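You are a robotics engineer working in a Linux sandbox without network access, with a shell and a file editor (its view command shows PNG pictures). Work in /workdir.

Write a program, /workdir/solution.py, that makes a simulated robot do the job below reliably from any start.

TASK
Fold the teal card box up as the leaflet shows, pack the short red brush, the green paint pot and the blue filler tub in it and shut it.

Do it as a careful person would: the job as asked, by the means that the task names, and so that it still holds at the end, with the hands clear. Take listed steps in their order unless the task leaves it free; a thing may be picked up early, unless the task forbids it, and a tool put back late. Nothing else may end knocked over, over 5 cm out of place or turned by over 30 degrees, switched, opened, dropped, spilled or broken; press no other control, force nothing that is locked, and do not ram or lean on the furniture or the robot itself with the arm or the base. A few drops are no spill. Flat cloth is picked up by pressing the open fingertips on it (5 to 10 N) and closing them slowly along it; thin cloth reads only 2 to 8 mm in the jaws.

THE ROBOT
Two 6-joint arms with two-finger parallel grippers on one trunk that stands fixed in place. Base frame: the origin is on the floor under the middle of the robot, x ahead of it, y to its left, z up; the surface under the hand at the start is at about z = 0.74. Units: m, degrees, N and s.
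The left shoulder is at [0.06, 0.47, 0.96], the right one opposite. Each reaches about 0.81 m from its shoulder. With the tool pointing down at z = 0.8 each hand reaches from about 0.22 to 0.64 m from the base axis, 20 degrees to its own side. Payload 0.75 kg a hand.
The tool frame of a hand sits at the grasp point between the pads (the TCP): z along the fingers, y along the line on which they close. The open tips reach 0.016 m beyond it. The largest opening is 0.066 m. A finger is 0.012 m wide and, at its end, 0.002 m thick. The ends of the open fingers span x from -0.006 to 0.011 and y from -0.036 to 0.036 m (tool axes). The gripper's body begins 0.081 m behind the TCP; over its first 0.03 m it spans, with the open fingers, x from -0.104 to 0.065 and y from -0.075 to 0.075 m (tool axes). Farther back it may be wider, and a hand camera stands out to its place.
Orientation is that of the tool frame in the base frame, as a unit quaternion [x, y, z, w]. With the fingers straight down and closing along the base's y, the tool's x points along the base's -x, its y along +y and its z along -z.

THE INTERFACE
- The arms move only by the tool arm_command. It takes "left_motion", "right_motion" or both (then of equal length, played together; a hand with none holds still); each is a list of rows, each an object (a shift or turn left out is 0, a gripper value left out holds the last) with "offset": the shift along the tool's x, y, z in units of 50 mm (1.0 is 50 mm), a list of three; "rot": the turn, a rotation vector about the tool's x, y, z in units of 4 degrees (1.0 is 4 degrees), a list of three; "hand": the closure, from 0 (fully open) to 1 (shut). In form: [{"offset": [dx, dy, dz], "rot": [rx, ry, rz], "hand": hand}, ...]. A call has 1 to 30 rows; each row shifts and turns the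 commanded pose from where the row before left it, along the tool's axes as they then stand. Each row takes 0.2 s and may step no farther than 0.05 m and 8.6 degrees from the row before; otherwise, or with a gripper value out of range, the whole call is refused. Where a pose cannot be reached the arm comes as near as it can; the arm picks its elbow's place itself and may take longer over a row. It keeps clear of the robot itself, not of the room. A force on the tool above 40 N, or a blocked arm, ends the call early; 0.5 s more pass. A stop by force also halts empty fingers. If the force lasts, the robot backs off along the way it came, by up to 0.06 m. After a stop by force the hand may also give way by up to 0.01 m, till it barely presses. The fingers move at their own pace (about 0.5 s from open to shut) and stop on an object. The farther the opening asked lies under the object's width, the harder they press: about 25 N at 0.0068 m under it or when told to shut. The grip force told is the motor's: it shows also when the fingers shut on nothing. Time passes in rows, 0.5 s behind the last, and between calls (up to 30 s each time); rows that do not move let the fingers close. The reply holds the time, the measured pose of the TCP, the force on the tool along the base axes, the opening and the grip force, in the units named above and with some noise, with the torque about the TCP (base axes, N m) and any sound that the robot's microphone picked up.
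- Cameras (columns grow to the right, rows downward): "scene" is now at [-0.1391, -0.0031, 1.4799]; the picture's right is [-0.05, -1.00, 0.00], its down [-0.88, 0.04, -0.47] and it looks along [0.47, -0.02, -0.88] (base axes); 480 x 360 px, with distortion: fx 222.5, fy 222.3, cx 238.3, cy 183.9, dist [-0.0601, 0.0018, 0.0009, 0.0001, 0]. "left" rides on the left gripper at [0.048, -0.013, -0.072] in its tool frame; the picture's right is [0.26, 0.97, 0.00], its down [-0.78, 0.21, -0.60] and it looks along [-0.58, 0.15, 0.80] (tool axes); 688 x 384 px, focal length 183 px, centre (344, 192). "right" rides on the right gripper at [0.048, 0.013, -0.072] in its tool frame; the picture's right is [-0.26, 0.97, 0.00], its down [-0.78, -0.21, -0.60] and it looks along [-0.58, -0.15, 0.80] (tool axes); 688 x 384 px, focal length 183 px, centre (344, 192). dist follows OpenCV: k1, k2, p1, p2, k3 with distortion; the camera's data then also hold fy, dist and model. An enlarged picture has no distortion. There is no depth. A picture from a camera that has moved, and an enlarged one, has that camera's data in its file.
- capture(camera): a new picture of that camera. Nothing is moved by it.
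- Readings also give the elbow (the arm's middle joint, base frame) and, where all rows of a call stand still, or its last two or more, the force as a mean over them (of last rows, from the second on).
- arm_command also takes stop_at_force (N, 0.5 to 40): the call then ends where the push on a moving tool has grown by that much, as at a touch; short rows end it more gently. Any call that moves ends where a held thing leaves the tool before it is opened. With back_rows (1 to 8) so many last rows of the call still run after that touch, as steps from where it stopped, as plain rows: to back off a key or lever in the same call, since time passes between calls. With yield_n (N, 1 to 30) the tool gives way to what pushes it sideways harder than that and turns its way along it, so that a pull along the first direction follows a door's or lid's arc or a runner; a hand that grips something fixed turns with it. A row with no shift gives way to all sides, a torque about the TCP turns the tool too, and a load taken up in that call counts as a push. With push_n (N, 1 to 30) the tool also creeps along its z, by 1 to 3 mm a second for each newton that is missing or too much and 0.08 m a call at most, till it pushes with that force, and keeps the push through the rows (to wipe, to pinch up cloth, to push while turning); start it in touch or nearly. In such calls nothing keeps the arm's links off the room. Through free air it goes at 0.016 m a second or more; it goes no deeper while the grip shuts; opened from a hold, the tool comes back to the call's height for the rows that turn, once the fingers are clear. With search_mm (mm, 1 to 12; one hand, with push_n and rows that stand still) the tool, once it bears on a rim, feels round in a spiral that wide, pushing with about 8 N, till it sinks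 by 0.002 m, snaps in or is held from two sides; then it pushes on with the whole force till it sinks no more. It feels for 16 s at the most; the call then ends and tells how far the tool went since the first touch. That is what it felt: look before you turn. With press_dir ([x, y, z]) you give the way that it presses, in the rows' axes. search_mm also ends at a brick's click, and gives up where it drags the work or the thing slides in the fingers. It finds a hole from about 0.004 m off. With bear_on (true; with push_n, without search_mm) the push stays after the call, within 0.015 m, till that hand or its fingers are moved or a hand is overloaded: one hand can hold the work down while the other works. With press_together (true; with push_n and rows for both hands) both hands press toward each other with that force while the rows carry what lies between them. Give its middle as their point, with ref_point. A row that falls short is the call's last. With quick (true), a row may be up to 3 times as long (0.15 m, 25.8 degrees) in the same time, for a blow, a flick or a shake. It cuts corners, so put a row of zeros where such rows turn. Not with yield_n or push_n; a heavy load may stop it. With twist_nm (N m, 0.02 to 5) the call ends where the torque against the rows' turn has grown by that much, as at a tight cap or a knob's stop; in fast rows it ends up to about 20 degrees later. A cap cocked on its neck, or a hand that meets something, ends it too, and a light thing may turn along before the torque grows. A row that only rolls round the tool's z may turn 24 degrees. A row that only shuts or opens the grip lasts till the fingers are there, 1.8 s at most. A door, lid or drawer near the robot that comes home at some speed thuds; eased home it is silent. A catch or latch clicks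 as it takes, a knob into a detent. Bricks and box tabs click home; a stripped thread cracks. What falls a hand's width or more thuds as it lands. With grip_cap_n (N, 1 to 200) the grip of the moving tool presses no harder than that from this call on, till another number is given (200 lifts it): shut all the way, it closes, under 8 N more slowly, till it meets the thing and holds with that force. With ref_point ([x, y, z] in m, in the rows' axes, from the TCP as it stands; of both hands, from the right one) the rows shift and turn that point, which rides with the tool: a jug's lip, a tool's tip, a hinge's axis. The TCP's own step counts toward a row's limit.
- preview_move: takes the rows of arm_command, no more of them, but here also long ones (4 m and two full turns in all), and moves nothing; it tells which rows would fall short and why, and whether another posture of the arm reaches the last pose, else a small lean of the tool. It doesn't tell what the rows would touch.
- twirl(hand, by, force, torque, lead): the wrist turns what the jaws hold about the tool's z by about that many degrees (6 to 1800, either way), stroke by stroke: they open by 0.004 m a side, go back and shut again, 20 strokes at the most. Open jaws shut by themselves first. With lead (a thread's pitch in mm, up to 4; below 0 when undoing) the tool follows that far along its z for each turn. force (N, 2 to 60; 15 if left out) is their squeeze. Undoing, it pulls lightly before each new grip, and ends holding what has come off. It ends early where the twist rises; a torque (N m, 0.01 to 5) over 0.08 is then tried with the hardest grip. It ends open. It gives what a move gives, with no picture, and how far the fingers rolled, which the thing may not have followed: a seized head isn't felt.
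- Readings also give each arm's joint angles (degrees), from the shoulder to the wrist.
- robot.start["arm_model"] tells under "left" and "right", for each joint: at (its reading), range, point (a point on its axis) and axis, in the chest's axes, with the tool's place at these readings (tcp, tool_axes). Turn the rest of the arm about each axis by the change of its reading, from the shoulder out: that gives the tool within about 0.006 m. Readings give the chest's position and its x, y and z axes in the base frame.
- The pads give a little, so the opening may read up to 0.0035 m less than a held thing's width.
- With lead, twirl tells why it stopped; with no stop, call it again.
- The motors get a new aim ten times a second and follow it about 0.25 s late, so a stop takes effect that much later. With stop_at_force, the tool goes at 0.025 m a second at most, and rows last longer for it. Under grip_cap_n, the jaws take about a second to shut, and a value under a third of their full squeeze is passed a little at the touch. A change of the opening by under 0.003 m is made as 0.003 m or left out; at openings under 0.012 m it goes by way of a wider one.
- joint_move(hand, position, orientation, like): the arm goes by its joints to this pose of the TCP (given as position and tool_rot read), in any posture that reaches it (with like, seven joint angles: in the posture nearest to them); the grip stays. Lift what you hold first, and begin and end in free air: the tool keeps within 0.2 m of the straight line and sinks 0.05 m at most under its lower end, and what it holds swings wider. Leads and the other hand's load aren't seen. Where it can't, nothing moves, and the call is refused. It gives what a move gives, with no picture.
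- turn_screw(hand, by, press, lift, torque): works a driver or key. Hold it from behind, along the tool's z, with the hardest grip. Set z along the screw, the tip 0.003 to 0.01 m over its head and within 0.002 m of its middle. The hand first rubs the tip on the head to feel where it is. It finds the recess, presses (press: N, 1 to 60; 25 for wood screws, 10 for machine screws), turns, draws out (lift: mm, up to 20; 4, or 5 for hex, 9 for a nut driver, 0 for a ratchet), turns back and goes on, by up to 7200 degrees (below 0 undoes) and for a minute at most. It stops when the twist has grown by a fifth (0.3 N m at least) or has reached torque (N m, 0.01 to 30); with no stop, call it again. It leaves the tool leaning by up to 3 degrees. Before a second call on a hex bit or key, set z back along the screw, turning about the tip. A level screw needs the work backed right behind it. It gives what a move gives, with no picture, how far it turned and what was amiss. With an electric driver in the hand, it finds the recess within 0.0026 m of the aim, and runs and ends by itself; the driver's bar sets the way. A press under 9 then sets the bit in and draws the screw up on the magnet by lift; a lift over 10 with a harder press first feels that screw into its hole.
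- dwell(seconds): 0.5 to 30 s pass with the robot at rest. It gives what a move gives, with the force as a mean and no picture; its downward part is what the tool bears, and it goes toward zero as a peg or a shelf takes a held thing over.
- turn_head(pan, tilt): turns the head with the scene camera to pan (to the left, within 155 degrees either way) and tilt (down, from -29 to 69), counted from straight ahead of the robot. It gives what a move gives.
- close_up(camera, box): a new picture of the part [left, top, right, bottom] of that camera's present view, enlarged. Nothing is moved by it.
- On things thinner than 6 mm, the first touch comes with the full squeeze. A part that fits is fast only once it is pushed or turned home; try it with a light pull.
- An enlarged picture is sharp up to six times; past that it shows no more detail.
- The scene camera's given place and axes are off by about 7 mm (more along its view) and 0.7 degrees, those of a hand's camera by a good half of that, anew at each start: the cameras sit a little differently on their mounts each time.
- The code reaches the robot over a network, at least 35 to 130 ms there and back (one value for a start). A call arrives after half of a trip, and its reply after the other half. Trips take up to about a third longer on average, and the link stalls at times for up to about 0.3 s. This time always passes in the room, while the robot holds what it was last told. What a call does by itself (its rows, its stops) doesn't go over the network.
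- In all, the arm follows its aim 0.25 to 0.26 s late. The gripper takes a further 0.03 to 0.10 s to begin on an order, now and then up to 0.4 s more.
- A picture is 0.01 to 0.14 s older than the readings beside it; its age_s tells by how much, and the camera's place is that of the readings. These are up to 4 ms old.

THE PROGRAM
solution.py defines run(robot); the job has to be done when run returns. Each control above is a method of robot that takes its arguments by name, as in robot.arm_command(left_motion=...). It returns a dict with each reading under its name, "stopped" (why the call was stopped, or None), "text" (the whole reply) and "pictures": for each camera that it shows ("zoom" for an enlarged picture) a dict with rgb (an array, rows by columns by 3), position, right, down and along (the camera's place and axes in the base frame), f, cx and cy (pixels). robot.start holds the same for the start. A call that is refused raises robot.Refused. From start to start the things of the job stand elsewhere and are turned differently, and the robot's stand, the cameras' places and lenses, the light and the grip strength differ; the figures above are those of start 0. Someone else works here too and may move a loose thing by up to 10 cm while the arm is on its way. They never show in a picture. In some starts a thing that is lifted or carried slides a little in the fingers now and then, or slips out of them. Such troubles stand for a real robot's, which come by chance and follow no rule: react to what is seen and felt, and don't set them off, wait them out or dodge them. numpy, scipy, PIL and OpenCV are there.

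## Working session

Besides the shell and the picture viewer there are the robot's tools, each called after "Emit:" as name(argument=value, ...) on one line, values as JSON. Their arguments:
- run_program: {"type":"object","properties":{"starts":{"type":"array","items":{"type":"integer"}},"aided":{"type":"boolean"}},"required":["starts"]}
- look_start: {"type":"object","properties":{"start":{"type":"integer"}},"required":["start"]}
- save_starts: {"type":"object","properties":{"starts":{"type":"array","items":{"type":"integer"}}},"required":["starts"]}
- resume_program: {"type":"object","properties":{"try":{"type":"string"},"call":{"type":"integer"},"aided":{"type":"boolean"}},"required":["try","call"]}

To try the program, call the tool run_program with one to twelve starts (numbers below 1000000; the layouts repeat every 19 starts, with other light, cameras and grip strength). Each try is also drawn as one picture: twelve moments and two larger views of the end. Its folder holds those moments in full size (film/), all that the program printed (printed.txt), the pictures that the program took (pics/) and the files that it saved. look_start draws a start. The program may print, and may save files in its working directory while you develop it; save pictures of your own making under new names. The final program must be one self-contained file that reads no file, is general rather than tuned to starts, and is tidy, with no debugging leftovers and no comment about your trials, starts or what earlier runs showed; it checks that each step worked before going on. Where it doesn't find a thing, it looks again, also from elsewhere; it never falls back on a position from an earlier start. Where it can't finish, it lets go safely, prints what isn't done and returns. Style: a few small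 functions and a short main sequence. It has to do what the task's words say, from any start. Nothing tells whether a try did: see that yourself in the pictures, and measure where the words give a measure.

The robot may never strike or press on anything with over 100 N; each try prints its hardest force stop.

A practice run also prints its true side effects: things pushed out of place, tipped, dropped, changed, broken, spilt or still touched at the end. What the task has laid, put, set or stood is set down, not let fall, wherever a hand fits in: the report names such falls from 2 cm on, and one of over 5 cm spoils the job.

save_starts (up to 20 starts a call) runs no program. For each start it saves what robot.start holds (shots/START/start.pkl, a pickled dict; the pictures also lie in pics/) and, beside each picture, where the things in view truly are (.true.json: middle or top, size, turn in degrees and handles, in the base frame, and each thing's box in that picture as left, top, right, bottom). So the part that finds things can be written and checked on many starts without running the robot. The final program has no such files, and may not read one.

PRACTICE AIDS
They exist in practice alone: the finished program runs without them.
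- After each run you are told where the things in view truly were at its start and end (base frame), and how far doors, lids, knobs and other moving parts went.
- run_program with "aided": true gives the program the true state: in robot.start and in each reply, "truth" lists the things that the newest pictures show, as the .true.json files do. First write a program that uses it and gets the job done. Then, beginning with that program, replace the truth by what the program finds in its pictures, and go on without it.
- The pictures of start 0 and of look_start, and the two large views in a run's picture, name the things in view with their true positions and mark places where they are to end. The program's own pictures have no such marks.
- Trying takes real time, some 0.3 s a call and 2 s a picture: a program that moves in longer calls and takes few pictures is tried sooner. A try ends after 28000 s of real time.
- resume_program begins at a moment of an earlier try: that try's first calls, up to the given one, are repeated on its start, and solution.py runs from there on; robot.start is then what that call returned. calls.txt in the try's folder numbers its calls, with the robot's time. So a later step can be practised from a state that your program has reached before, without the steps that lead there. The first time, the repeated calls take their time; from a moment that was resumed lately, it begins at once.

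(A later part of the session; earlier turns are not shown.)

Emit:
run_program(starts=[200,201,202,203,204,205,206,207,208,209,210,211])

```text
start 200: the program ran to its end; ended at 679 s after 355 calls; force stops 3, the hardest at 40 N; side effects: none; picture: runs/069_start200/film.png
truly, at the start (base frame, m): teal card box middle [0.355, -0.221, 0.741], turned -177.0 degrees; short red brush middle [0.45, 0.161, 0.748], turned 87.0 degrees; teal card box inside top [0.355, -0.222, 0.743], turned -177.0 degrees; green paint pot middle [0.294, 0.062, 0.757], turned 168.0 degrees; blue filler tub middle [0.485, 0.038, 0.754], turned -136.0 degrees; teal card box inner wall middle [0.346, -0.06, 0.741], turned to 0.0 degrees (shut 90.0, open 0.0); teal card box wall top middle [0.347, -0.086, 0.741], turned to -0.0 degrees (shut 90.0, open 0.0); teal card box front wall middle [0.349, -0.111, 0.741], turned to -0.0 degrees (shut 90.0, open 0.0); teal card box right side middle [0.246, -0.226, 0.741], turned to 0.0 degrees (shut 90.0, open 0.0); teal card box right front ear middle [0.24, -0.115, 0.741], turned to -0.0 degrees (shut 90.0, open 0.0); teal card box left front ear middle [0.457, -0.103, 0.741], turned to -0.0 degrees (shut 90.0, open 0.0); teal card box left side middle [0.464, -0.215, 0.741], turned to 0.0 degrees (shut 90.0, open 0.0); teal card box back wall middle [0.36, -0.33, 0.741], turned to -0.0 degrees (shut 90.0, open 0.0); teal card box right back ear middle [0.252, -0.335, 0.741], turned to 0.0 degrees (shut 90.0, open 0.0); teal card box left back ear middle [0.469, -0.323, 0.741], turned to 0.0 degrees (shut 90.0, open 0.0); teal card box lid middle [0.366, -0.433, 0.741], turned to 0.0 degrees (shut 90.0, open 0.0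)
truly, at the end (base frame, m): teal card box middle [0.341, -0.012, 0.742], turned -173.0 degrees; short red brush middle [0.386, 0.264, 0.748], turned 178.0 degrees; teal card box inside top [0.342, -0.013, 0.743], turned -173.0 degrees; green paint pot middle [0.285, 0.266, 0.757], turned 169.0 degrees; blue filler tub middle [0.473, 0.267, 0.762], turned -134.0 degrees; teal card box lid flap middle [0.38, -0.322, 0.742], turned to 0.4 degrees (shut 90.0, open 0.0); teal card box right lid wing middle [0.27, -0.239, 0.742], turned to 0.6 degrees (shut 90.0, open 0.0); teal card box lid middle [0.368, -0.223, 0.741], turned to 0.0 degrees (shut 90.0, open 0.0); teal card box left lid wing middle [0.467, -0.214, 0.742], turned to 0.3 degrees (shut 90.0, open 0.0); teal card box inner wall middle [0.321, 0.148, 0.742], turned to -0.0 degrees (shut 90.0, open 0.0); teal card box right back ear middle [0.26, -0.13, 0.764], turned to -18.8 degrees (shut 90.0, open 0.0); teal card box wall top middle [0.325, 0.122, 0.742], turned to 0.4 degrees (shut 90.0, open 0.0); teal card box back wall middle [0.355, -0.12, 0.741], turned to -0.0 degrees (shut 90.0, open 0.0); teal card box left front ear middle [0.417, 0.11, 0.764], turned to -8.6 degrees (shut 90.0, open 0.0); teal card box front wall middle [0.328, 0.097, 0.742], turned to 0.3 degrees (shut 90.0, open 0.0); teal card box left back ear middle [0.451, -0.105, 0.764], turned to -24.3 degrees (shut 90.0, open 0.0)
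truly, parts that move: teal card box inner wall turns from 90 (shut) to 0 (open) degrees: 0 at the start, 0 to 0 on the way, -0 at the end; teal card box wall top turns from 90 (shut) to 0 (open) degrees: -0 at the start, -0 to 0.8 on the way, 0.4 at the end; teal card box front wall turns from 90 (shut) to 0 (open) degrees: -0 at the start, -0.1 to 0.7 on the way, 0.3 at the end; teal card box right side turns from 90 (shut) to 0 (open) degrees: 0 at the start, 0 to 149.3 on the way, 88.5 at the end; teal card box right front ear turns from 90 (shut) to 0 (open) degrees: -0 at the start, -39.6 to 144.9 on the way, 85.1 at the end; teal card box left front ear turns from 90 (shut) to 0 (open) degrees: -0 at the start, -53 to 0.2 on the way, -8.6 at the end; teal card box left side turns from 90 (shut) to 0 (open) degrees: 0 at the start, 0 to 153.1 on the way, 92.9 at the end; teal card box back wall turns from 90 (shut) to 0 (open) degrees: -0 at the start, -0.2 to 0.4 on the way, -0 at the end
putting the red brush aside: a move fell short: stopped in row 1 (left hand): the force on the tool passed its limit at 40 N (the readings are from after the stop); the commanded pose is now the measured one
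putting the red brush aside: a move fell short: stopped in row 1 (left hand): the force on the tool passed its limit at 40 N (the readings are from after the stop); the commanded pose is now the measured one
putting the red brush aside: a move fell short: stopped in row 1 (left hand): the force on the tool passed its limit at 40 N (the readings are from after the stop); the commanded pose is now the measured one
Not done: folding the front ears in, and all that comes after it.

start 201: the program ran to its end; ended at 955 s after 474 calls; force stops 0; side effects: none; picture: runs/069_start201/film.png
truly, at the start (base frame, m): teal card box middle [0.326, -0.176, 0.741], turned -176.0 degrees; short red brush middle [0.307, 0.168, 0.748], turned -147.0 degrees; teal card box inside top [0.326, -0.177, 0.743], turned -176.0 degrees; green paint pot middle [0.398, 0.083, 0.757], turned 74.0 degrees; blue filler tub middle [0.35, 0.255, 0.754], turned -4.0 degrees; teal card box front wall middle [0.317, -0.067, 0.741], turned to -0.0 degrees (shut 90.0, open 0.0); teal card box wall top middle [0.315, -0.041, 0.741], turned to -0.0 degrees (shut 90.0, open 0.0); teal card box inner wall middle [0.313, -0.015, 0.741], turned to 0.0 degrees (shut 90.0, open 0.0); teal card box right front ear middle [0.208, -0.072, 0.741], turned to -0.0 degrees (shut 90.0, open 0.0); teal card box right side middle [0.217, -0.184, 0.741], turned to 0.0 degrees (shut 90.0, open 0.0); teal card box left front ear middle [0.426, -0.056, 0.741], turned to -0.0 degrees (shut 90.0, open 0.0); teal card box left side middle [0.434, -0.167, 0.741], turned to 0.0 degrees (shut 90.0, open 0.0); teal card box back wall middle [0.334, -0.284, 0.741], turned to -0.0 degrees (shut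 90.0, open 0.0); teal card box right back ear middle [0.225, -0.292, 0.741], turned to 0.0 degrees (shut 90.0, open 0.0); leaflet middle [0.621, 0.101, 0.873], turned -85.0 degrees; teal card box left back ear middle [0.442, -0.276, 0.741], turned to 0.0 degrees (shut 90.0, open 0.0)
truly, at the end (base frame, m): teal card box middle [0.347, 0.0, 0.741], turned 173.0 degrees; green paint pot middle [0.313, 0.019, 0.76], turned 66.0 degrees; leaflet middle [0.626, -0.43, 0.873], turned 90.0 degrees; teal card box wall top middle [0.358, 0.083, 0.787], turned to 82.3 degrees (shut 90.0, open 0.0); teal card box front wall middle [0.358, 0.086, 0.764], turned to 89.4 degrees (shut 90.0, open 0.0); teal card box back wall middle [0.336, -0.085, 0.764], turned to 90.5 degrees (shut 90.0, open 0.0); teal card box inner wall middle [0.357, 0.079, 0.765], turned to 96.7 degrees (shut 90.0, open 0.0); teal card box lid flap middle [0.357, 0.076, 0.765], turned to 89.9 degrees (shut 90.0, open 0.0); teal card box right back ear middle [0.276, -0.074, 0.764], turned to 90.5 degrees (shut 90.0, open 0.0); teal card box right side middle [0.261, 0.011, 0.764], turned to 89.2 degrees (shut 90.0, open 0.0); teal card box right lid wing middle [0.265, 0.009, 0.768], turned to 87.5 degrees (shut 90.0, open 0.0); teal card box lid middle [0.347, -0.004, 0.785], turned to 90.5 degrees (shut 90.0, open 0.0)
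truly, parts that move: teal card box front wall turns from 90 (shut) to 0 (open) degrees: -0 at the start, -0.1 to 90.5 on the way, 89.4 at the end; teal card box wall top turns from 90 (shut) to 0 (open) degrees: -0 at the start, -0 to 98.3 on the way, 82.3 at the end; teal card box inner wall turns from 90 (shut) to 0 (open) degrees: 0 at the start, 0 to 102 on the way, 96.7 at the end; teal card box right front ear turns from 90 (shut) to 0 (open) degrees: -0 at the start, -36.1 to 148.6 on the way, 89.6 at the end; teal card box right side turns from 90 (shut) to 0 (open) degrees: 0 at the start, 0 to 148.5 on the way, 89.2 at the end; teal card box left front ear turns from 90 (shut) to 0 (open) degrees: -0 at the start, -32.5 to 146.2 on the way, 89.6 at the end; teal card box left side turns from 90 (shut) to 0 (open) degrees: 0 at the start, 0 to 147.7 on the way, 89.2 at the end; teal card box back wall turns from 90 (shut) to 0 (open) degrees: -0 at the start, -0.4 to 90.6 on the way, 90.5 at the end
The box is folded, packed and shut.

start 202: the program ran to its end; ended at 988 s after 494 calls; force stops 0; side effects: none; picture: runs/069_start202/film.png
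truly, at the start (base frame, m): teal card box middle [0.364, -0.127, 0.741], turned 154.0 degrees; short red brush middle [0.439, 0.121, 0.748], turned -178.0 degrees; teal card box inside top [0.363, -0.129, 0.743], turned 154.0 degrees; green paint pot middle [0.318, 0.134, 0.757], turned 29.0 degrees; blue filler tub middle [0.498, 0.192, 0.754], turned -92.0 degrees; teal card box right side middle [0.266, -0.079, 0.741], turned to 0.0 degrees (shut 90.0, open 0.0); teal card box back wall middle [0.316, -0.225, 0.741], turned to -0.0 degrees (shut 90.0, open 0.0); teal card box front wall middle [0.412, -0.029, 0.741], turned to -0.0 degrees (shut 90.0, open 0.0); teal card box left side middle [0.462, -0.175, 0.741], turned to 0.0 degrees (shut 90.0, open 0.0); teal card box right back ear middle [0.219, -0.177, 0.741], turned to 0.0 degrees (shut 90.0, open 0.0); teal card box wall top middle [0.423, -0.005, 0.741], turned to -0.0 degrees (shut 90.0, open 0.0); teal card box right front ear middle [0.315, 0.021, 0.741], turned to -0.0 degrees (shut 90.0, open 0.0); teal card box inner wall middle [0.434, 0.017, 0.741], turned to 0.0 degrees (shut 90.0, open 0.0); teal card box left back ear middle [0.415, -0.272, 0.741], turned to 0.0 degrees (shut 90.0, open 0.0); teal card box left front ear middle [0.511, -0.074, 0.741], turned to -0.0 degrees (shut 90.0, open 0.0); teal card box lid middle [0.271, -0.319, 0.741], turned to 0.0 degrees (shut 90.0, open 0.0)
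truly, at the end (base frame, m): teal card box middle [0.348, -0.009, 0.741], turned 171.0 degrees; green paint pot middle [0.313, 0.012, 0.76], turned 20.0 degrees; leaflet middle [0.626, -0.48, 0.873], turned 90.0 degrees; teal card box back wall middle [0.335, -0.094, 0.764], turned to 90.5 degrees (shut 90.0, open 0.0); teal card box right back ear middle [0.275, -0.082, 0.764], turned to 90.0 degrees (shut 90.0, open 0.0); teal card box wall top middle [0.361, 0.074, 0.787], turned to 84.5 degrees (shut 90.0, open 0.0); teal card box front wall middle [0.362, 0.077, 0.764], turned to 89.4 degrees (shut 90.0, open 0.0); teal card box inner wall middle [0.361, 0.07, 0.765], turned to 94.5 degrees (shut 90.0, open 0.0); teal card box lid flap middle [0.36, 0.067, 0.763], turned to 89.2 degrees (shut 90.0, open 0.0); teal card box lid middle [0.347, -0.013, 0.784], turned to 91.2 degrees (shut 90.0, open 0.0); teal card box left lid wing middle [0.43, -0.024, 0.767], turned to 87.5 degrees (shut 90.0, open 0.0)
truly, parts that move: teal card box right side turns from 90 (shut) to 0 (open) degrees: 0 at the start, 0 to 151.2 on the way, 89.7 at the end; teal card box back wall turns from 90 (shut) to 0 (open) degrees: -0 at the start, -0.2 to 90.6 on the way, 90.5 at the end; teal card box front wall turns from 90 (shut) to 0 (open) degrees: -0 at the start, -0 to 90.5 on the way, 89.4 at the end; teal card box left side turns from 90 (shut) to 0 (open) degrees: 0 at the start, 0 to 146.3 on the way, 89.3 at the end; teal card box right back ear turns from 90 (shut) to 0 (open) degrees: 0 at the start, -46.9 to 151.5 on the way, 90 at the end; teal card box wall top turns from 90 (shut) to 0 (open) degrees: -0 at the start, -0 to 98.4 on the way, 84.5 at the end; teal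 card box right front ear turns from 90 (shut) to 0 (open) degrees: -0 at the start, -47 to 148.8 on the way, 89.6 at the end; teal card box inner wall turns from 90 (shut) to 0 (open) degrees: 0 at the start, 0 to 103.1 on the way, 94.5 at the end
The box is folded, packed and shut.

start 203: the program ran to its end; ended at 971 s after 493 calls; force stops 0; side effects: none; picture: runs/069_start203/film.png
truly, at the start (base frame, m): teal card box middle [0.373, -0.129, 0.741], turned 176.0 degrees; short red brush middle [0.351, 0.24, 0.748], turned -40.0 degrees; teal card box inside top [0.373, -0.13, 0.743], turned 176.0 degrees; green paint pot middle [0.451, 0.106, 0.757], turned -49.0 degrees; blue filler tub middle [0.454, 0.214, 0.754], turned 169.0 degrees; teal card box front wall middle [0.379, -0.02, 0.741], turned to -0.0 degrees (shut 90.0, open 0.0); teal card box wall top middle [0.381, 0.006, 0.741], turned to -0.0 degrees (shut 90.0, open 0.0); teal card box right side middle [0.264, -0.122, 0.741], turned to 0.0 degrees (shut 90.0, open 0.0); teal card box right front ear middle [0.271, -0.01, 0.741], turned to -0.0 degrees (shut 90.0, open 0.0); teal card box inner wall middle [0.383, 0.032, 0.741], turned to 0.0 degrees (shut 90.0, open 0.0); teal card box left side middle [0.482, -0.135, 0.741], turned to 0.0 degrees (shut 90.0, open 0.0); teal card box left front ear middle [0.488, -0.024, 0.741], turned to -0.0 degrees (shut 90.0, open 0.0); teal card box back wall middle [0.366, -0.238, 0.741], turned to -0.0 degrees (shut 90.0, open 0.0); teal card box right back ear middle [0.257, -0.23, 0.741], turned to 0.0 degrees (shut 90.0, open 0.0); teal card box left back ear middle [0.475, -0.244, 0.741], turned to 0.0 degrees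 (shut 90.0, open 0.0); leaflet middle [0.628, 0.066, 0.873], turned -84.0 degrees
truly, at the end (base frame, m): teal card box middle [0.341, -0.01, 0.741], turned 168.0 degrees; teal card box inside top [0.341, -0.011, 0.743], turned 168.0 degrees; green paint pot middle [0.307, 0.01, 0.76], turned -62.0 degrees; leaflet middle [0.626, -0.43, 0.873], turned 90.0 degrees; teal card box back wall middle [0.324, -0.094, 0.764], turned to 90.5 degrees (shut 90.0, open 0.0); teal card box right back ear middle [0.265, -0.079, 0.764], turned to 90.0 degrees (shut 90.0, open 0.0); teal card box wall top middle [0.358, 0.072, 0.787], turned to 82.1 degrees (shut 90.0, open 0.0); teal card box front wall middle [0.359, 0.075, 0.764], turned to 89.4 degrees (shut 90.0, open 0.0); teal card box inner wall middle [0.357, 0.069, 0.765], turned to 96.9 degrees (shut 90.0, open 0.0); teal card box lid flap middle [0.357, 0.065, 0.762], turned to 88.7 degrees (shut 90.0, open 0.0); teal card box lid middle [0.34, -0.014, 0.783], turned to 91.7 degrees (shut 90.0, open 0.0); teal card box left lid wing middle [0.422, -0.028, 0.766], turned to 87.6 degrees (shut 90.0, open 0.0); teal card box left side middle [0.426, -0.027, 0.764], turned to 89.3 degrees (shut 90.0, open 0.0)
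truly, parts that move: teal card box front wall turns from 90 (shut) to 0 (open) degrees: -0 at the start, -0.1 to 90.5 on the way, 89.4 at the end; teal card box wall top turns from 90 (shut) to 0 (open) degrees: -0 at the start, -0 to 98.5 on the way, 82.1 at the end; teal card box right side turns from 90 (shut) to 0 (open) degrees: 0 at the start, 0 to 149.8 on the way, 89.1 at the end; teal card box right front ear turns from 90 (shut) to 0 (open) degrees: -0 at the start, -41.4 to 150.3 on the way, 89.6 at the end; teal card box inner wall turns from 90 (shut) to 0 (open) degrees: 0 at the start, 0 to 108.9 on the way, 96.9 at the end; teal card box left side turns from 90 (shut) to 0 (open) degrees: 0 at the start, 0 to 146.9 on the way, 89.3 at the end; teal card box left front ear turns from 90 (shut) to 0 (open) degrees: -0 at the start, -29.1 to 146.5 on the way, 89.6 at the end; teal card box back wall turns from 90 (shut) to 0 (open) degrees: -0 at the start, -0.2 to 90.6 on the way, 90.5 at the end
The box is folded, packed and shut.

start 204: the program ran to its end; ended at 985 s after 486 calls; force stops 0; side effects: none; picture: runs/069_start204/film.png
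truly, at the start (base frame, m): teal card box middle [0.42, -0.146, 0.741], turned 179.0 degrees; short red brush middle [0.347, 0.243, 0.748], turned 152.0 degrees; teal card box inside top [0.42, -0.148, 0.743], turned 179.0 degrees; green paint pot middle [0.54, 0.153, 0.757], turned 14.0 degrees; blue filler tub middle [0.32, 0.125, 0.754], turned -90.0 degrees; teal card box right side middle [0.311, -0.144, 0.741], turned to 0.0 degrees (shut 90.0, open 0.0); teal card box back wall middle [0.418, -0.255, 0.741], turned to -0.0 degrees (shut 90.0, open 0.0); teal card box right back ear middle [0.309, -0.253, 0.741], turned to 0.0 degrees (shut 90.0, open 0.0); teal card box front wall middle [0.422, -0.037, 0.741], turned to -0.0 degrees (shut 90.0, open 0.0); teal card box left side middle [0.529, -0.148, 0.741], turned to 0.0 degrees (shut 90.0, open 0.0); teal card box right front ear middle [0.313, -0.033, 0.741], turned to -0.0 degrees (shut 90.0, open 0.0); teal card box left back ear middle [0.527, -0.257, 0.741], turned to 0.0 degrees (shut 90.0, open 0.0); teal card box wall top middle [0.422, -0.011, 0.741], turned to -0.0 degrees (shut 90.0, open 0.0); teal card box lid middle [0.416, -0.359, 0.741], turned to 0.0 degrees (shut 90.0, open 0.0); teal card box right lid wing middle [0.317, -0.361, 0.741], turned to 0.0 degrees (shut 90.0, open 0.0); teal card box inner wall middle [0.422, 0.014, 0.741], turned to 0.0 degrees (shut 90.0, open 0.0)
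truly, at the end (base frame, m): teal card box middle [0.347, -0.016, 0.741], turned 169.0 degrees; teal card box inside top [0.347, -0.017, 0.743], turned 169.0 degrees; green paint pot middle [0.315, 0.007, 0.76], turned 0.0 degrees; teal card box back wall middle [0.33, -0.1, 0.764], turned to 90.5 degrees (shut 90.0, open 0.0); teal card box right back ear middle [0.27, -0.085, 0.764], turned to 90.0 degrees (shut 90.0, open 0.0); teal card box wall top middle [0.364, 0.066, 0.787], turned to 83.8 degrees (shut 90.0, open 0.0); teal card box front wall middle [0.364, 0.07, 0.764], turned to 89.4 degrees (shut 90.0, open 0.0); leaflet middle [0.676, -0.38, 0.873], turned 90.0 degrees; teal card box inner wall middle [0.363, 0.063, 0.765], turned to 95.3 degrees (shut 90.0, open 0.0); teal card box lid flap middle [0.362, 0.059, 0.762], turned to 88.8 degrees (shut 90.0, open 0.0); teal card box lid middle [0.346, -0.02, 0.783], turned to 91.6 degrees (shut 90.0, open 0.0); teal card box left lid wing middle [0.428, -0.034, 0.766], turned to 87.6 degrees (shut 90.0, open 0.0); teal card box left side middle [0.432, -0.033, 0.764], turned to 89.3 degrees (shut 90.0, open 0.0)
truly, parts that move: teal card box right side turns from 90 (shut) to 0 (open) degrees: 0 at the start, 0 to 147.7 on the way, 88.9 at the end; teal card box back wall turns from 90 (shut) to 0 (open) degrees: -0 at the start, -0.3 to 90.6 on the way, 90.5 at the end; teal card box right back ear turns from 90 (shut) to 0 (open) degrees: 0 at the start, -32.6 to 149.8 on the way, 90 at the end; teal card box front wall turns from 90 (shut) to 0 (open) degrees: -0 at the start, -0 to 90.5 on the way, 89.4 at the end; teal card box left side turns from 90 (shut) to 0 (open) degrees: 0 at the start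, 0 to 151.2 on the way, 89.3 at the end; teal card box right front ear turns from 90 (shut) to 0 (open) degrees: -0 at the start, -32.6 to 146.7 on the way, 89.6 at the end; teal card box left back ear turns from 90 (shut) to 0 (open) degrees: 0 at the start, -46.3 to 153.2 on the way, 90.1 at the end; teal card box wall top turns from 90 (shut) to 0 (open) degrees: -0 at the start, -0 to 98.4 on the way, 83.8 at the end
The box is folded, packed and shut.

start 205: the program ran to its end; ended at 998 s after 489 calls; force stops 0; side effects: none; picture: runs/069_start205/film.png
truly, at the start (base frame, m): teal card box middle [0.304, -0.222, 0.741], turned -180.0 degrees; short red brush middle [0.445, 0.223, 0.748], turned -140.0 degrees; teal card box inside top [0.304, -0.224, 0.743], turned -180.0 degrees; green paint pot middle [0.389, 0.054, 0.757], turned -138.0 degrees; blue filler tub middle [0.291, 0.141, 0.754], turned -22.0 degrees; teal card box inner wall middle [0.302, -0.062, 0.741], turned to 0.0 degrees (shut 90.0, open 0.0); teal card box wall top middle [0.302, -0.087, 0.741], turned to -0.0 degrees (shut 90.0, open 0.0); teal card box front wall middle [0.303, -0.113, 0.741], turned to -0.0 degrees (shut 90.0, open 0.0); teal card box left front ear middle [0.412, -0.109, 0.741], turned to -0.0 degrees (shut 90.0, open 0.0); teal card box left side middle [0.413, -0.221, 0.741], turned to 0.0 degrees (shut 90.0, open 0.0); teal card box back wall middle [0.304, -0.331, 0.741], turned to -0.0 degrees (shut 90.0, open 0.0); teal card box left back ear middle [0.413, -0.33, 0.741], turned to 0.0 degrees (shut 90.0, open 0.0); leaflet middle [0.658, 0.019, 0.873], turned -93.0 degrees; teal card box right side middle [0.194,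 -0.223, 0.741], turned to 0.0 degrees (shut 90.0, open 0.0); teal card box right back ear middle [0.196, -0.332, 0.741], turned to 0.0 degrees (shut 90.0, open 0.0); teal card box lid middle [0.305, -0.435, 0.741], turned to 0.0 degrees (shut 90.0, open 0.0)
truly, at the end (base frame, m): teal card box middle [0.337, -0.021, 0.741], turned 168.0 degrees; teal card box inside top [0.336, -0.023, 0.743], turned 168.0 degrees; green paint pot middle [0.302, -0.003, 0.76], turned -156.0 degrees; teal card box back wall middle [0.319, -0.105, 0.764], turned to 90.5 degrees (shut 90.0, open 0.0); leaflet middle [0.626, -0.48, 0.873], turned 90.0 degrees; teal card box right back ear middle [0.26, -0.09, 0.764], turned to 90.2 degrees (shut 90.0, open 0.0); teal card box wall top middle [0.354, 0.061, 0.787], turned to 80.9 degrees (shut 90.0, open 0.0); teal card box front wall middle [0.355, 0.064, 0.764], turned to 89.4 degrees (shut 90.0, open 0.0); teal card box inner wall middle [0.353, 0.057, 0.765], turned to 98.1 degrees (shut 90.0, open 0.0); teal card box lid flap middle [0.353, 0.054, 0.762], turned to 88.6 degrees (shut 90.0, open 0.0); teal card box lid middle [0.336, -0.025, 0.783], turned to 91.8 degrees (shut 90.0, open 0.0); teal card box left lid wing middle [0.417, -0.04, 0.766], turned to 87.6 degrees (shut 90.0, open 0.0); teal card box left side middle [0.422, -0.039, 0.764], turned to 89.8 degrees (shut 90.0, open 0.0)
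truly, parts that move: teal card box inner wall turns from 90 (shut) to 0 (open) degrees: 0 at the start, 0 to 109.7 on the way, 98.1 at the end; teal card box wall top turns from 90 (shut) to 0 (open) degrees: -0 at the start, -0 to 98.4 on the way, 80.9 at the end; teal card box front wall turns from 90 (shut) to 0 (open) degrees: -0 at the start, -0.1 to 90.6 on the way, 89.4 at the end; teal card box left front ear turns from 90 (shut) to 0 (open) degrees: -0 at the start, -60.3 to 149.4 on the way, 89.6 at the end; teal card box left side turns from 90 (shut) to 0 (open) degrees: 0 at the start, 0 to 155.3 on the way, 89.8 at the end; teal card box back wall turns from 90 (shut) to 0 (open) degrees: -0 at the start, -0.3 to 90.6 on the way, 90.5 at the end; teal card box left back ear turns from 90 (shut) to 0 (open) degrees: 0 at the start, -60.2 to 149.8 on the way, 90.1 at the end; teal card box right side turns from 90 (shut) to 0 (open) degrees: 0 at the start, 0 to 148.3 on the way, 88.8 at the end
The box is folded, packed and shut.

start 206: the program ran to its end; ended at 1030 s after 514 calls; force stops 0; side effects: none; picture: runs/069_start206/film.png
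truly, at the start (base frame, m): teal card box middle [0.342, -0.238, 0.741], turned 147.0 degrees; short red brush middle [0.292, 0.065, 0.748], turned 132.0 degrees; teal card box inside top [0.341, -0.239, 0.743], turned 147.0 degrees; green paint pot middle [0.444, 0.054, 0.757], turned 99.0 degrees; blue filler tub middle [0.436, 0.201, 0.754], turned -65.0 degrees; teal card box front wall middle [0.401, -0.146, 0.741], turned to -0.0 degrees (shut 90.0, open 0.0); teal card box wall top middle [0.415, -0.125, 0.741], turned to -0.0 degrees (shut 90.0, open 0.0); teal card box inner wall middle [0.429, -0.103, 0.741], turned to 0.0 degrees (shut 90.0, open 0.0); teal card box right front ear middle [0.311, -0.085, 0.741], turned to -0.0 degrees (shut 90.0, open 0.0); teal card box left front ear middle [0.494, -0.204, 0.741], turned to -0.0 degrees (shut 90.0, open 0.0); teal card box right side middle [0.25, -0.179, 0.741], turned to 0.0 degrees (shut 90.0, open 0.0); teal card box left side middle [0.433, -0.297, 0.741], turned to 0.0 degrees (shut 90.0, open 0.0); teal card box back wall middle [0.282, -0.33, 0.741], turned to -0.0 degrees (shut 90.0, open 0.0); teal card box left back ear middle [0.374, -0.388, 0.741], turned to 0.0 degrees (shut 90.0, open 0.0); leaflet middle [0.644, 0.006, 0.873], turned -85.0 degrees; teal card box lid middle [0.225, -0.417, 0.741], turned to -0.0 degrees (shut 90.0, open 0.0)
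truly, at the end (base frame, m): teal card box middle [0.37, 0.096, 0.742], turned -177.0 degrees; short red brush middle [0.375, 0.256, 0.761], turned -180.0 degrees; teal card box inside top [0.37, 0.094, 0.743], turned -177.0 degrees; green paint pot middle [0.275, 0.254, 0.757], turned 99.0 degrees; blue filler tub middle [0.458, 0.254, 0.754], turned -65.0 degrees; teal card box lid flap middle [0.387, -0.211, 0.754], turned to 44.6 degrees (shut 90.0, open 0.0); teal card box wall top middle [0.365, 0.179, 0.787], turned to 81.4 degrees (shut 90.0, open 0.0); teal card box right front ear middle [0.307, 0.176, 0.765], turned to 89.6 degrees (shut 90.0, open 0.0); teal card box front wall middle [0.365, 0.182, 0.764], turned to 89.4 degrees (shut 90.0, open 0.0); teal card box inner wall middle [0.365, 0.175, 0.765], turned to 97.6 degrees (shut 90.0, open 0.0); teal card box left front ear middle [0.423, 0.182, 0.764], turned to 89.6 degrees (shut 90.0, open 0.0); teal card box right lid wing middle [0.292, -0.125, 0.757], turned to 63.1 degrees (shut 90.0, open 0.0); leaflet middle [0.626, -0.53, 0.873], turned 90.0 degrees; teal card box lid middle [0.382, -0.117, 0.741], turned to 0.0 degrees (shut 90.0, open 0.0); teal card box right side middle [0.283, 0.091, 0.764], turned to 88.9 degrees (shut 90.0, open 0.0); teal card box left lid wing middle [0.473, -0.115, 0.756], turned to 58.7 degrees (shut 90.0, open 0.0)
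truly, parts that move: teal card box front wall turns from 90 (shut) to 0 (open) degrees: -0 at the start, -0.1 to 90.6 on the way, 89.4 at the end; teal card box wall top turns from 90 (shut) to 0 (open) degrees: -0 at the start, -0 to 98.5 on the way, 81.4 at the end; teal card box inner wall turns from 90 (shut) to 0 (open) degrees: 0 at the start, 0 to 109.6 on the way, 97.6 at the end; teal card box right front ear turns from 90 (shut) to 0 (open) degrees: -0 at the start, -32.8 to 147.3 on the way, 89.6 at the end; teal card box left front ear turns from 90 (shut) to 0 (open) degrees: -0 at the start, -38.4 to 145.8 on the way, 89.6 at the end; teal card box right side turns from 90 (shut) to 0 (open) degrees: 0 at the start, 0 to 147.7 on the way, 88.9 at the end; teal card box left side turns from 90 (shut) to 0 (open) degrees: 0 at the start, 0 to 149.1 on the way, 89.2 at the end; teal card box back wall turns from 90 (shut) to 0 (open) degrees: -0 at the start, -0.2 to 0.4 on the way, -0 at the end
folding the flap up: the fingertip has slipped off the edge
folding the flap up: the fingertip has slipped off the edge
folding the flap up: the fingertip has slipped off the edge
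folding the flap up: the fingertip has slipped off the edge
folding the flap up: the fingertip has slipped off the edge
folding the flap up: the fingertip has slipped off the edge
folding the flap up: the fingertip has slipped off the edge
folding the flap up: the fingertip has slipped off the edge
folding the flap up: the fingertip has slipped off the edge
Not done: folding the flap up, and all that comes after it.

start 207: the program ran to its end; ended at 941 s after 461 calls; force stops 0; side effects: none; picture: runs/069_start207/film.png
truly, at the start (base frame, m): teal card box middle [0.345, -0.006, 0.741], turned 164.0 degrees; short red brush middle [0.398, 0.197, 0.749], turned -150.0 degrees; teal card box inside top [0.345, -0.008, 0.743], turned 164.0 degrees; green paint pot middle [0.378, 0.315, 0.757], turned 104.0 degrees; blue filler tub middle [0.299, 0.372, 0.754], turned -104.0 degrees; teal card box right side middle [0.24, 0.023, 0.741], turned to 0.0 degrees (shut 90.0, open 0.0); teal card box right back ear middle [0.211, -0.081, 0.741], turned to 0.0 degrees (shut 90.0, open 0.0); teal card box back wall middle [0.316, -0.111, 0.741], turned to -0.0 degrees (shut 90.0, open 0.0); teal card box front wall middle [0.375, 0.099, 0.741], turned to -0.0 degrees (shut 90.0, open 0.0); teal card box right front ear middle [0.27, 0.131, 0.741], turned to 0.0 degrees (shut 90.0, open 0.0); teal card box left side middle [0.451, -0.036, 0.741], turned to 0.0 degrees (shut 90.0, open 0.0); teal card box wall top middle [0.382, 0.124, 0.741], turned to -0.0 degrees (shut 90.0, open 0.0); teal card box left back ear middle [0.421, -0.14, 0.741], turned to 0.0 degrees (shut 90.0, open 0.0); teal card box right lid wing middle [0.192, -0.188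, 0.741], turned to 0.0 degrees (shut 90.0, open 0.0); teal card box lid middle [0.288, -0.212, 0.741], turned to -0.0 degrees (shut 90.0, open 0.0); teal card box inner wall middle [0.389, 0.149, 0.741], turned to -0.0 degrees (shut 90.0, open 0.0)
truly, at the end (base frame, m): teal card box middle [0.349, 0.004, 0.741], turned 170.0 degrees; green paint pot middle [0.314, 0.025, 0.76], turned 94.0 degrees; leaflet middle [0.576, -0.311, 0.873], turned 88.0 degrees; leaflet middle [0.592, 0.241, 0.873], turned -86.0 degrees; teal card box wall top middle [0.363, 0.087, 0.787], turned to 83.0 degrees (shut 90.0, open 0.0); teal card box front wall middle [0.363, 0.09, 0.764], turned to 89.4 degrees (shut 90.0, open 0.0); teal card box inner wall middle [0.362, 0.083, 0.765], turned to 96.1 degrees (shut 90.0, open 0.0); teal card box back wall middle [0.334, -0.081, 0.764], turned to 90.6 degrees (shut 90.0, open 0.0); teal card box lid flap middle [0.362, 0.08, 0.765], turned to 89.7 degrees (shut 90.0, open 0.0); teal card box right back ear middle [0.274, -0.067, 0.764], turned to 90.0 degrees (shut 90.0, open 0.0); teal card box right side middle [0.263, 0.019, 0.764], turned to 89.2 degrees (shut 90.0, open 0.0); teal card box right lid wing middle [0.267, 0.016, 0.767], turned to 87.5 degrees (shut 90.0, open 0.0)
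truly, parts that move: teal card box right side turns from 90 (shut) to 0 (open) degrees: 0 at the start, 0 to 149 on the way, 89.2 at the end; teal card box right back ear turns from 90 (shut) to 0 (open) degrees: 0 at the start, -38.1 to 146.9 on the way, 90 at the end; teal card box back wall turns from 90 (shut) to 0 (open) degrees: -0 at the start, -0.4 to 90.6 on the way, 90.6 at the end; teal card box front wall turns from 90 (shut) to 0 (open) degrees: -0 at the start, -0 to 90.2 on the way, 89.4 at the end; teal card box right front ear turns from 90 (shut) to 0 (open) degrees: 0 at the start, -38.1 to 152.1 on the way, 89.6 at the end; teal card box left side turns from 90 (shut) to 0 (open) degrees: 0 at the start, 0 to 152.5 on the way, 89.7 at the end; teal card box wall top turns from 90 (shut) to 0 (open) degrees: -0 at the start, -0 to 98 on the way, 83 at the end; teal card box left back ear turns from 90 (shut) to 0 (open) degrees: 0 at the start, -50.8 to 154 on the way, 90.7 at the end
The box is folded, packed and shut.

start 208: the program ran to its end; ended at 959 s after 464 calls; force stops 0; side effects: none; picture: runs/069_start208/film.png
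truly, at the start (base frame, m): teal card box middle [0.347, -0.2, 0.741], turned -166.0 degrees; short red brush middle [0.348, 0.285, 0.748], turned -93.0 degrees; teal card box inside top [0.348, -0.201, 0.743], turned -166.0 degrees; green paint pot middle [0.447, 0.266, 0.757], turned 2.0 degrees; blue filler tub middle [0.388, 0.102, 0.754], turned 6.0 degrees; teal card box front wall middle [0.322, -0.093, 0.741], turned to -0.0 degrees (shut 90.0, open 0.0); teal card box wall top middle [0.315, -0.068, 0.741], turned to -0.0 degrees (shut 90.0, open 0.0); teal card box inner wall middle [0.309, -0.044, 0.741], turned to 0.0 degrees (shut 90.0, open 0.0); teal card box left front ear middle [0.427, -0.065, 0.741], turned to -0.0 degrees (shut 90.0, open 0.0); teal card box right front ear middle [0.215, -0.117, 0.741], turned to -0.0 degrees (shut 90.0, open 0.0); teal card box left side middle [0.453, -0.174, 0.741], turned to 0.0 degrees (shut 90.0, open 0.0); teal card box right side middle [0.241, -0.225, 0.741], turned to 0.0 degrees (shut 90.0, open 0.0); leaflet middle [0.633, 0.082, 0.873], turned -88.0 degrees; teal card box back wall middle [0.373, -0.306, 0.741], turned to -0.0 degrees (shut 90.0, open 0.0); teal card box left back ear middle [0.479, -0.28, 0.741], turned to 0.0 degrees (shut 90.0, open 0.0); teal card box right back ear middle [0.267, -0.331, 0.741], turned to 0.0 degrees (shut 90.0, open 0.0)
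truly, at the end (base frame, m): teal card box middle [0.336, 0.002, 0.741], turned 173.0 degrees; green paint pot middle [0.3, 0.022, 0.76], turned -7.0 degrees; leaflet middle [0.626, -0.43, 0.873], turned 90.0 degrees; teal card box wall top middle [0.347, 0.085, 0.787], turned to 82.7 degrees (shut 90.0, open 0.0); teal card box back wall middle [0.325, -0.083, 0.764], turned to 90.5 degrees (shut 90.0, open 0.0); teal card box front wall middle [0.347, 0.089, 0.764], turned to 89.4 degrees (shut 90.0, open 0.0); teal card box inner wall middle [0.346, 0.082, 0.765], turned to 96.3 degrees (shut 90.0, open 0.0); teal card box right back ear middle [0.265, -0.072, 0.764], turned to 90.0 degrees (shut 90.0, open 0.0); teal card box lid flap middle [0.346, 0.078, 0.767], turned to 90.3 degrees (shut 90.0, open 0.0); teal card box lid middle [0.336, -0.002, 0.786], turned to 90.1 degrees (shut 90.0, open 0.0)
truly, parts that move: teal card box front wall turns from 90 (shut) to 0 (open) degrees: -0 at the start, -0.1 to 90.3 on the way, 89.4 at the end; teal card box wall top turns from 90 (shut) to 0 (open) degrees: -0 at the start, -0 to 97.7 on the way, 82.7 at the end; teal card box inner wall turns from 90 (shut) to 0 (open) degrees: 0 at the start, 0 to 107.5 on the way, 96.3 at the end; teal card box left front ear turns from 90 (shut) to 0 (open) degrees: -0 at the start, -33.4 to 145.2 on the way, 89.6 at the end; teal card box right front ear turns from 90 (shut) to 0 (open) degrees: -0 at the start, -42.6 to 150.8 on the way, 89.6 at the end; teal card box left side turns from 90 (shut) to 0 (open) degrees: 0 at the start, 0 to 147.9 on the way, 89.1 at the end; teal card box right side turns from 90 (shut) to 0 (open) degrees: 0 at the start, 0 to 150.1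 on the way, 89.2 at the end; teal card box back wall turns from 90 (shut) to 0 (open) degrees: -0 at the start, -0.6 to 90.6 on the way, 90.5 at the end
The box is folded, packed and shut.

start 209: the program ran to its end; ended at 972 s after 463 calls; force stops 0; side effects: none; picture: runs/069_start209/film.png
truly, at the start (base frame, m): teal card box middle [0.324, -0.05, 0.741], turned -160.0 degrees; short red brush middle [0.38, 0.311, 0.748], turned -38.0 degrees; teal card box inside top [0.325, -0.051, 0.743], turned -160.0 degrees; green paint pot middle [0.413, 0.16, 0.757], turned 0.0 degrees; blue filler tub middle [0.491, 0.271, 0.754], turned 42.0 degrees; teal card box left side middle [0.427, -0.012, 0.741], turned to 0.0 degrees (shut 90.0, open 0.0); teal card box back wall middle [0.362, -0.152, 0.741], turned to 0.0 degrees (shut 90.0, open 0.0); teal card box front wall middle [0.287, 0.053, 0.742], turned to 0.0 degrees (shut 90.0, open 0.0); teal card box left back ear middle [0.464, -0.114, 0.742], turned to 0.0 degrees (shut 90.0, open 0.0); teal card box left front ear middle [0.388, 0.093, 0.742], turned to -0.0 degrees (shut 90.0, open 0.0); teal card box right side middle [0.222, -0.087, 0.741], turned to 0.0 degrees (shut 90.0, open 0.0); teal card box wall top middle [0.278, 0.077, 0.742], turned to -0.0 degrees (shut 90.0, open 0.0); teal card box inner wall middle [0.269, 0.101, 0.742], turned to -0.0 degrees (shut 90.0, open 0.0); teal card box right back ear middle [0.259, -0.189, 0.741], turned to 0.0 degrees (shut 90.0, open 0.0); teal card box lid middle [0.398, -0.25, 0.742], turned to 0.0 degrees (shut 90.0, open 0.0); teal card box left lid wing middle [0.492, -0.219, 0.742], turned to 0.0 degrees (shut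 90.0, open 0.0)
truly, at the end (base frame, m): teal card box middle [0.342, -0.01, 0.741], turned 173.0 degrees; teal card box inside top [0.342, -0.012, 0.743], turned 173.0 degrees; green paint pot middle [0.306, 0.007, 0.76], turned -9.0 degrees; leaflet middle [0.626, -0.38, 0.873], turned 90.0 degrees; teal card box back wall middle [0.331, -0.096, 0.764], turned to 90.5 degrees (shut 90.0, open 0.0); teal card box right back ear middle [0.271, -0.085, 0.764], turned to 90.1 degrees (shut 90.0, open 0.0); teal card box wall top middle [0.353, 0.072, 0.787], turned to 82.8 degrees (shut 90.0, open 0.0); teal card box front wall middle [0.353, 0.076, 0.764], turned to 89.4 degrees (shut 90.0, open 0.0); teal card box inner wall middle [0.352, 0.069, 0.765], turned to 96.2 degrees (shut 90.0, open 0.0); teal card box lid flap middle [0.352, 0.065, 0.762], turned to 88.6 degrees (shut 90.0, open 0.0); teal card box lid middle [0.342, -0.015, 0.783], turned to 91.8 degrees (shut 90.0, open 0.0); teal card box left lid wing middle [0.424, -0.023, 0.766], turned to 87.6 degrees (shut 90.0, open 0.0); teal card box left side middle [0.428, -0.022, 0.764], turned to 89.4 degrees (shut 90.0, open 0.0)
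truly, parts that move: teal card box left side turns from 90 (shut) to 0 (open) degrees: 0 at the start, 0 to 146.7 on the way, 89.4 at the end; teal card box back wall turns from 90 (shut) to 0 (open) degrees: 0 at the start, -0.4 to 90.6 on the way, 90.5 at the end; teal card box front wall turns from 90 (shut) to 0 (open) degrees: 0 at the start, 0 to 90.6 on the way, 89.4 at the end; teal card box left back ear turns from 90 (shut) to 0 (open) degrees: 0 at the start, -28 to 151.9 on the way, 90 at the end; teal card box left front ear turns from 90 (shut) to 0 (open) degrees: -0 at the start, -28.1 to 145.8 on the way, 89.6 at the end; teal card box right side turns from 90 (shut) to 0 (open) degrees: 0 at the start, 0 to 150.7 on the way, 89.7 at the end; teal card box wall top turns from 90 (shut) to 0 (open) degrees: -0 at the start, -0 to 98.2 on the way, 82.8 at the end; teal card box inner wall turns from 90 (shut) to 0 (open) degrees: -0 at the start, -0 to 108.9 on the way, 96.2 at the end
The box is folded, packed and shut.

start 210: the program ran to its end; ended at 1053 s after 515 calls; force stops 0; side effects: none; picture: runs/069_start210/film.png
truly, at the start (base frame, m): teal card box middle [0.436, -0.287, 0.741], turned 176.0 degrees; short red brush middle [0.428, 0.09, 0.748], turned -137.0 degrees; teal card box inside top [0.436, -0.289, 0.743], turned 176.0 degrees; green paint pot middle [0.549, -0.044, 0.757], turned 83.0 degrees; blue filler tub middle [0.458, -0.015, 0.754], turned -176.0 degrees; teal card box inner wall middle [0.447, -0.127, 0.741], turned to 0.0 degrees (shut 90.0, open 0.0); teal card box right front ear middle [0.335, -0.168, 0.741], turned to -0.0 degrees (shut 90.0, open 0.0); teal card box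 wall top middle [0.445, -0.152, 0.741], turned to -0.0 degrees (shut 90.0, open 0.0); teal card box back wall middle [0.428, -0.396, 0.741], turned to -0.0 degrees (shut 90.0, open 0.0); teal card box right back ear middle [0.32, -0.388, 0.741], turned to 0.0 degrees (shut 90.0, open 0.0); teal card box front wall middle [0.443, -0.178, 0.741], turned to -0.0 degrees (shut 90.0, open 0.0); teal card box lid middle [0.421, -0.5, 0.741], turned to 0.0 degrees (shut 90.0, open 0.0); teal card box right lid wing middle [0.322, -0.496, 0.741], turned to 0.0 degrees (shut 90.0, open 0.0); teal card box left back ear middle [0.537, -0.403, 0.741], turned to 0.0 degrees (shut 90.0, open 0.0); teal card box right side middle [0.327, -0.28, 0.741], turned to 0.0 degrees (shut 90.0, open 0.0); teal card box left lid wing middle [0.52, -0.509, 0.741], turned to 0.0 degrees (shut 90.0, open 0.0)
truly, at the end (base frame, m): teal card box middle [0.336, -0.022, 0.741], turned 170.0 degrees; teal card box inside top [0.335, -0.023, 0.743], turned 170.0 degrees; green paint pot middle [0.302, 0.001, 0.76], turned 131.0 degrees; teal card box back wall middle [0.32, -0.107, 0.764], turned to 90.5 degrees (shut 90.0, open 0.0); teal card box right back ear middle [0.261, -0.093, 0.764], turned to 90.0 degrees (shut 90.0, open 0.0); teal card box wall top middle [0.351, 0.06, 0.787], turned to 83.3 degrees (shut 90.0, open 0.0); teal card box front wall middle [0.351, 0.064, 0.764], turned to 89.4 degrees (shut 90.0, open 0.0); teal card box inner wall middle [0.35, 0.057, 0.765], turned to 95.7 degrees (shut 90.0, open 0.0); teal card box lid flap middle [0.349, 0.053, 0.763], turned to 88.9 degrees (shut 90.0, open 0.0); leaflet middle [0.676, -0.53, 0.873], turned 90.0 degrees; teal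 card box lid middle [0.335, -0.026, 0.784], turned to 91.4 degrees (shut 90.0, open 0.0); teal card box left lid wing middle [0.417, -0.039, 0.766], turned to 87.5 degrees (shut 90.0, open 0.0); teal card box left side middle [0.421, -0.037, 0.764], turned to 89.3 degrees (shut 90.0, open 0.0); teal card box right lid wing middle [0.254, -0.009, 0.766], turned to 87.5 degrees (shut 90.0, open 0.0)
truly, parts that move: teal card box inner wall turns from 90 (shut) to 0 (open) degrees: 0 at the start, 0 to 103.8 on the way, 95.7 at the end; teal card box right front ear turns from 90 (shut) to 0 (open) degrees: -0 at the start, -24.8 to 147 on the way, 89.6 at the end; teal card box wall top turns from 90 (shut) to 0 (open) degrees: -0 at the start, -0 to 97.7 on the way, 83.3 at the end; teal card box back wall turns from 90 (shut) to 0 (open) degrees: -0 at the start, -0.3 to 90.6 on the way, 90.5 at the end; teal card box right back ear turns from 90 (shut) to 0 (open) degrees: 0 at the start, -24.8 to 147.5 on the way, 90 at the end; teal card box front wall turns from 90 (shut) to 0 (open) degrees: -0 at the start, -0.1 to 90.3 on the way, 89.4 at the end; teal card box lid turns from 90 (shut) to 0 (open) degrees: 0 at the start, -0.9 to 91.4 on the way, 91.4 at the end; teal card box right lid wing turns from 90 (shut) to 0 (open) degrees: 0 at the start, 0 to 114.6 on the way, 87.5 at the end
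The box is folded, packed and shut.

start 211: the program ran to its end; ended at 1022 s after 494 calls; force stops 0; side effects: none; picture: runs/069_start211/film.png
truly, at the start (base frame, m): teal card box middle [0.371, -0.213, 0.741], turned -176.0 degrees; short red brush middle [0.313, 0.047, 0.748], turned -13.0 degrees; teal card box inside top [0.371, -0.214, 0.743], turned -176.0 degrees; green paint pot middle [0.49, -0.018, 0.757], turned 178.0 degrees; blue filler tub middle [0.442, 0.051, 0.754], turned -75.0 degrees; teal card box back wall middle [0.379, -0.322, 0.741], turned to -0.0 degrees (shut 90.0, open 0.0); teal card box left side middle [0.48, -0.205, 0.741], turned to 0.0 degrees (shut 90.0, open 0.0); teal card box left back ear middle [0.487, -0.314, 0.741], turned to 0.0 degrees (shut 90.0, open 0.0); teal card box right side middle [0.262, -0.22, 0.741], turned to 0.0 degrees (shut 90.0, open 0.0); teal card box right back ear middle [0.27, -0.329, 0.741], turned to 0.0 degrees (shut 90.0, open 0.0); teal card box front wall middle [0.364, -0.104, 0.741], turned to -0.0 degrees (shut 90.0, open 0.0); teal card box wall top middle [0.362, -0.078, 0.741], turned to -0.0 degrees (shut 90.0, open 0.0); teal card box left front ear middle [0.472, -0.094, 0.741], turned to -0.0 degrees (shut 90.0, open 0.0); teal card box lid middle [0.386, -0.425, 0.741], turned to 0.0 degrees (shut 90.0, open 0.0); teal card box right front ear middle [0.255, -0.109, 0.741], turned to -0.0 degrees (shut 90.0, open 0.0); teal card box inner wall middle [0.36, -0.052, 0.741], turned to 0.0 degrees (shut 90.0, open 0.0)
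truly, at the end (base frame, m): teal card box middle [0.343, -0.02, 0.741], turned 169.0 degrees; teal card box inside top [0.342, -0.021, 0.743], turned 169.0 degrees; green paint pot middle [0.31, 0.0, 0.76], turned -151.0 degrees; leaflet middle [0.626, -0.48, 0.873], turned 90.0 degrees; teal card box back wall middle [0.327, -0.105, 0.764], turned to 90.5 degrees (shut 90.0, open 0.0); teal card box right back ear middle [0.267, -0.09, 0.764], turned to 90.0 degrees (shut 90.0, open 0.0); teal card box wall top middle [0.358, 0.062, 0.787], turned to 81.6 degrees (shut 90.0, open 0.0); teal card box front wall middle [0.359, 0.066, 0.764], turned to 89.4 degrees (shut 90.0, open 0.0); teal card box inner wall middle [0.357, 0.059, 0.765], turned to 97.4 degrees (shut 90.0, open 0.0); teal card box lid flap middle [0.357, 0.055, 0.762], turned to 88.7 degrees (shut 90.0, open 0.0); teal card box lid middle [0.342, -0.024, 0.783], turned to 91.7 degrees (shut 90.0, open 0.0); teal card box left lid wing middle [0.424, -0.037, 0.766], turned to 87.6 degrees (shut 90.0, open 0.0); teal card box left side middle [0.428, -0.036, 0.764], turned to 89.3 degrees (shut 90.0, open 0.0)
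truly, parts that move: teal card box back wall turns from 90 (shut) to 0 (open) degrees: -0 at the start, -0.3 to 90.6 on the way, 90.5 at the end; teal card box left side turns from 90 (shut) to 0 (open) degrees: 0 at the start, 0 to 147.3 on the way, 89.3 at the end; teal card box left back ear turns from 90 (shut) to 0 (open) degrees: 0 at the start, -30.7 to 151.1 on the way, 90 at the end; teal card box right side turns from 90 (shut) to 0 (open) degrees: 0 at the start, 0 to 146.8 on the way, 88.8 at the end; teal card box right back ear turns from 90 (shut) to 0 (open) degrees: 0 at the start, -28.5 to 148 on the way, 90 at the end; teal card box front wall turns from 90 (shut) to 0 (open) degrees: -0 at the start, -0.1 to 90.5 on the way, 89.4 at the end; teal card box wall top turns from 90 (shut) to 0 (open) degrees: -0 at the start, -0 to 98.5 on the way, 81.6 at the end; teal card box left front ear turns from 90 (shut) to 0 (open) degrees: -0 at the start, -30.8 to 145.8 on the way, 89.6 at the end
The box is folded, packed and shut.
```

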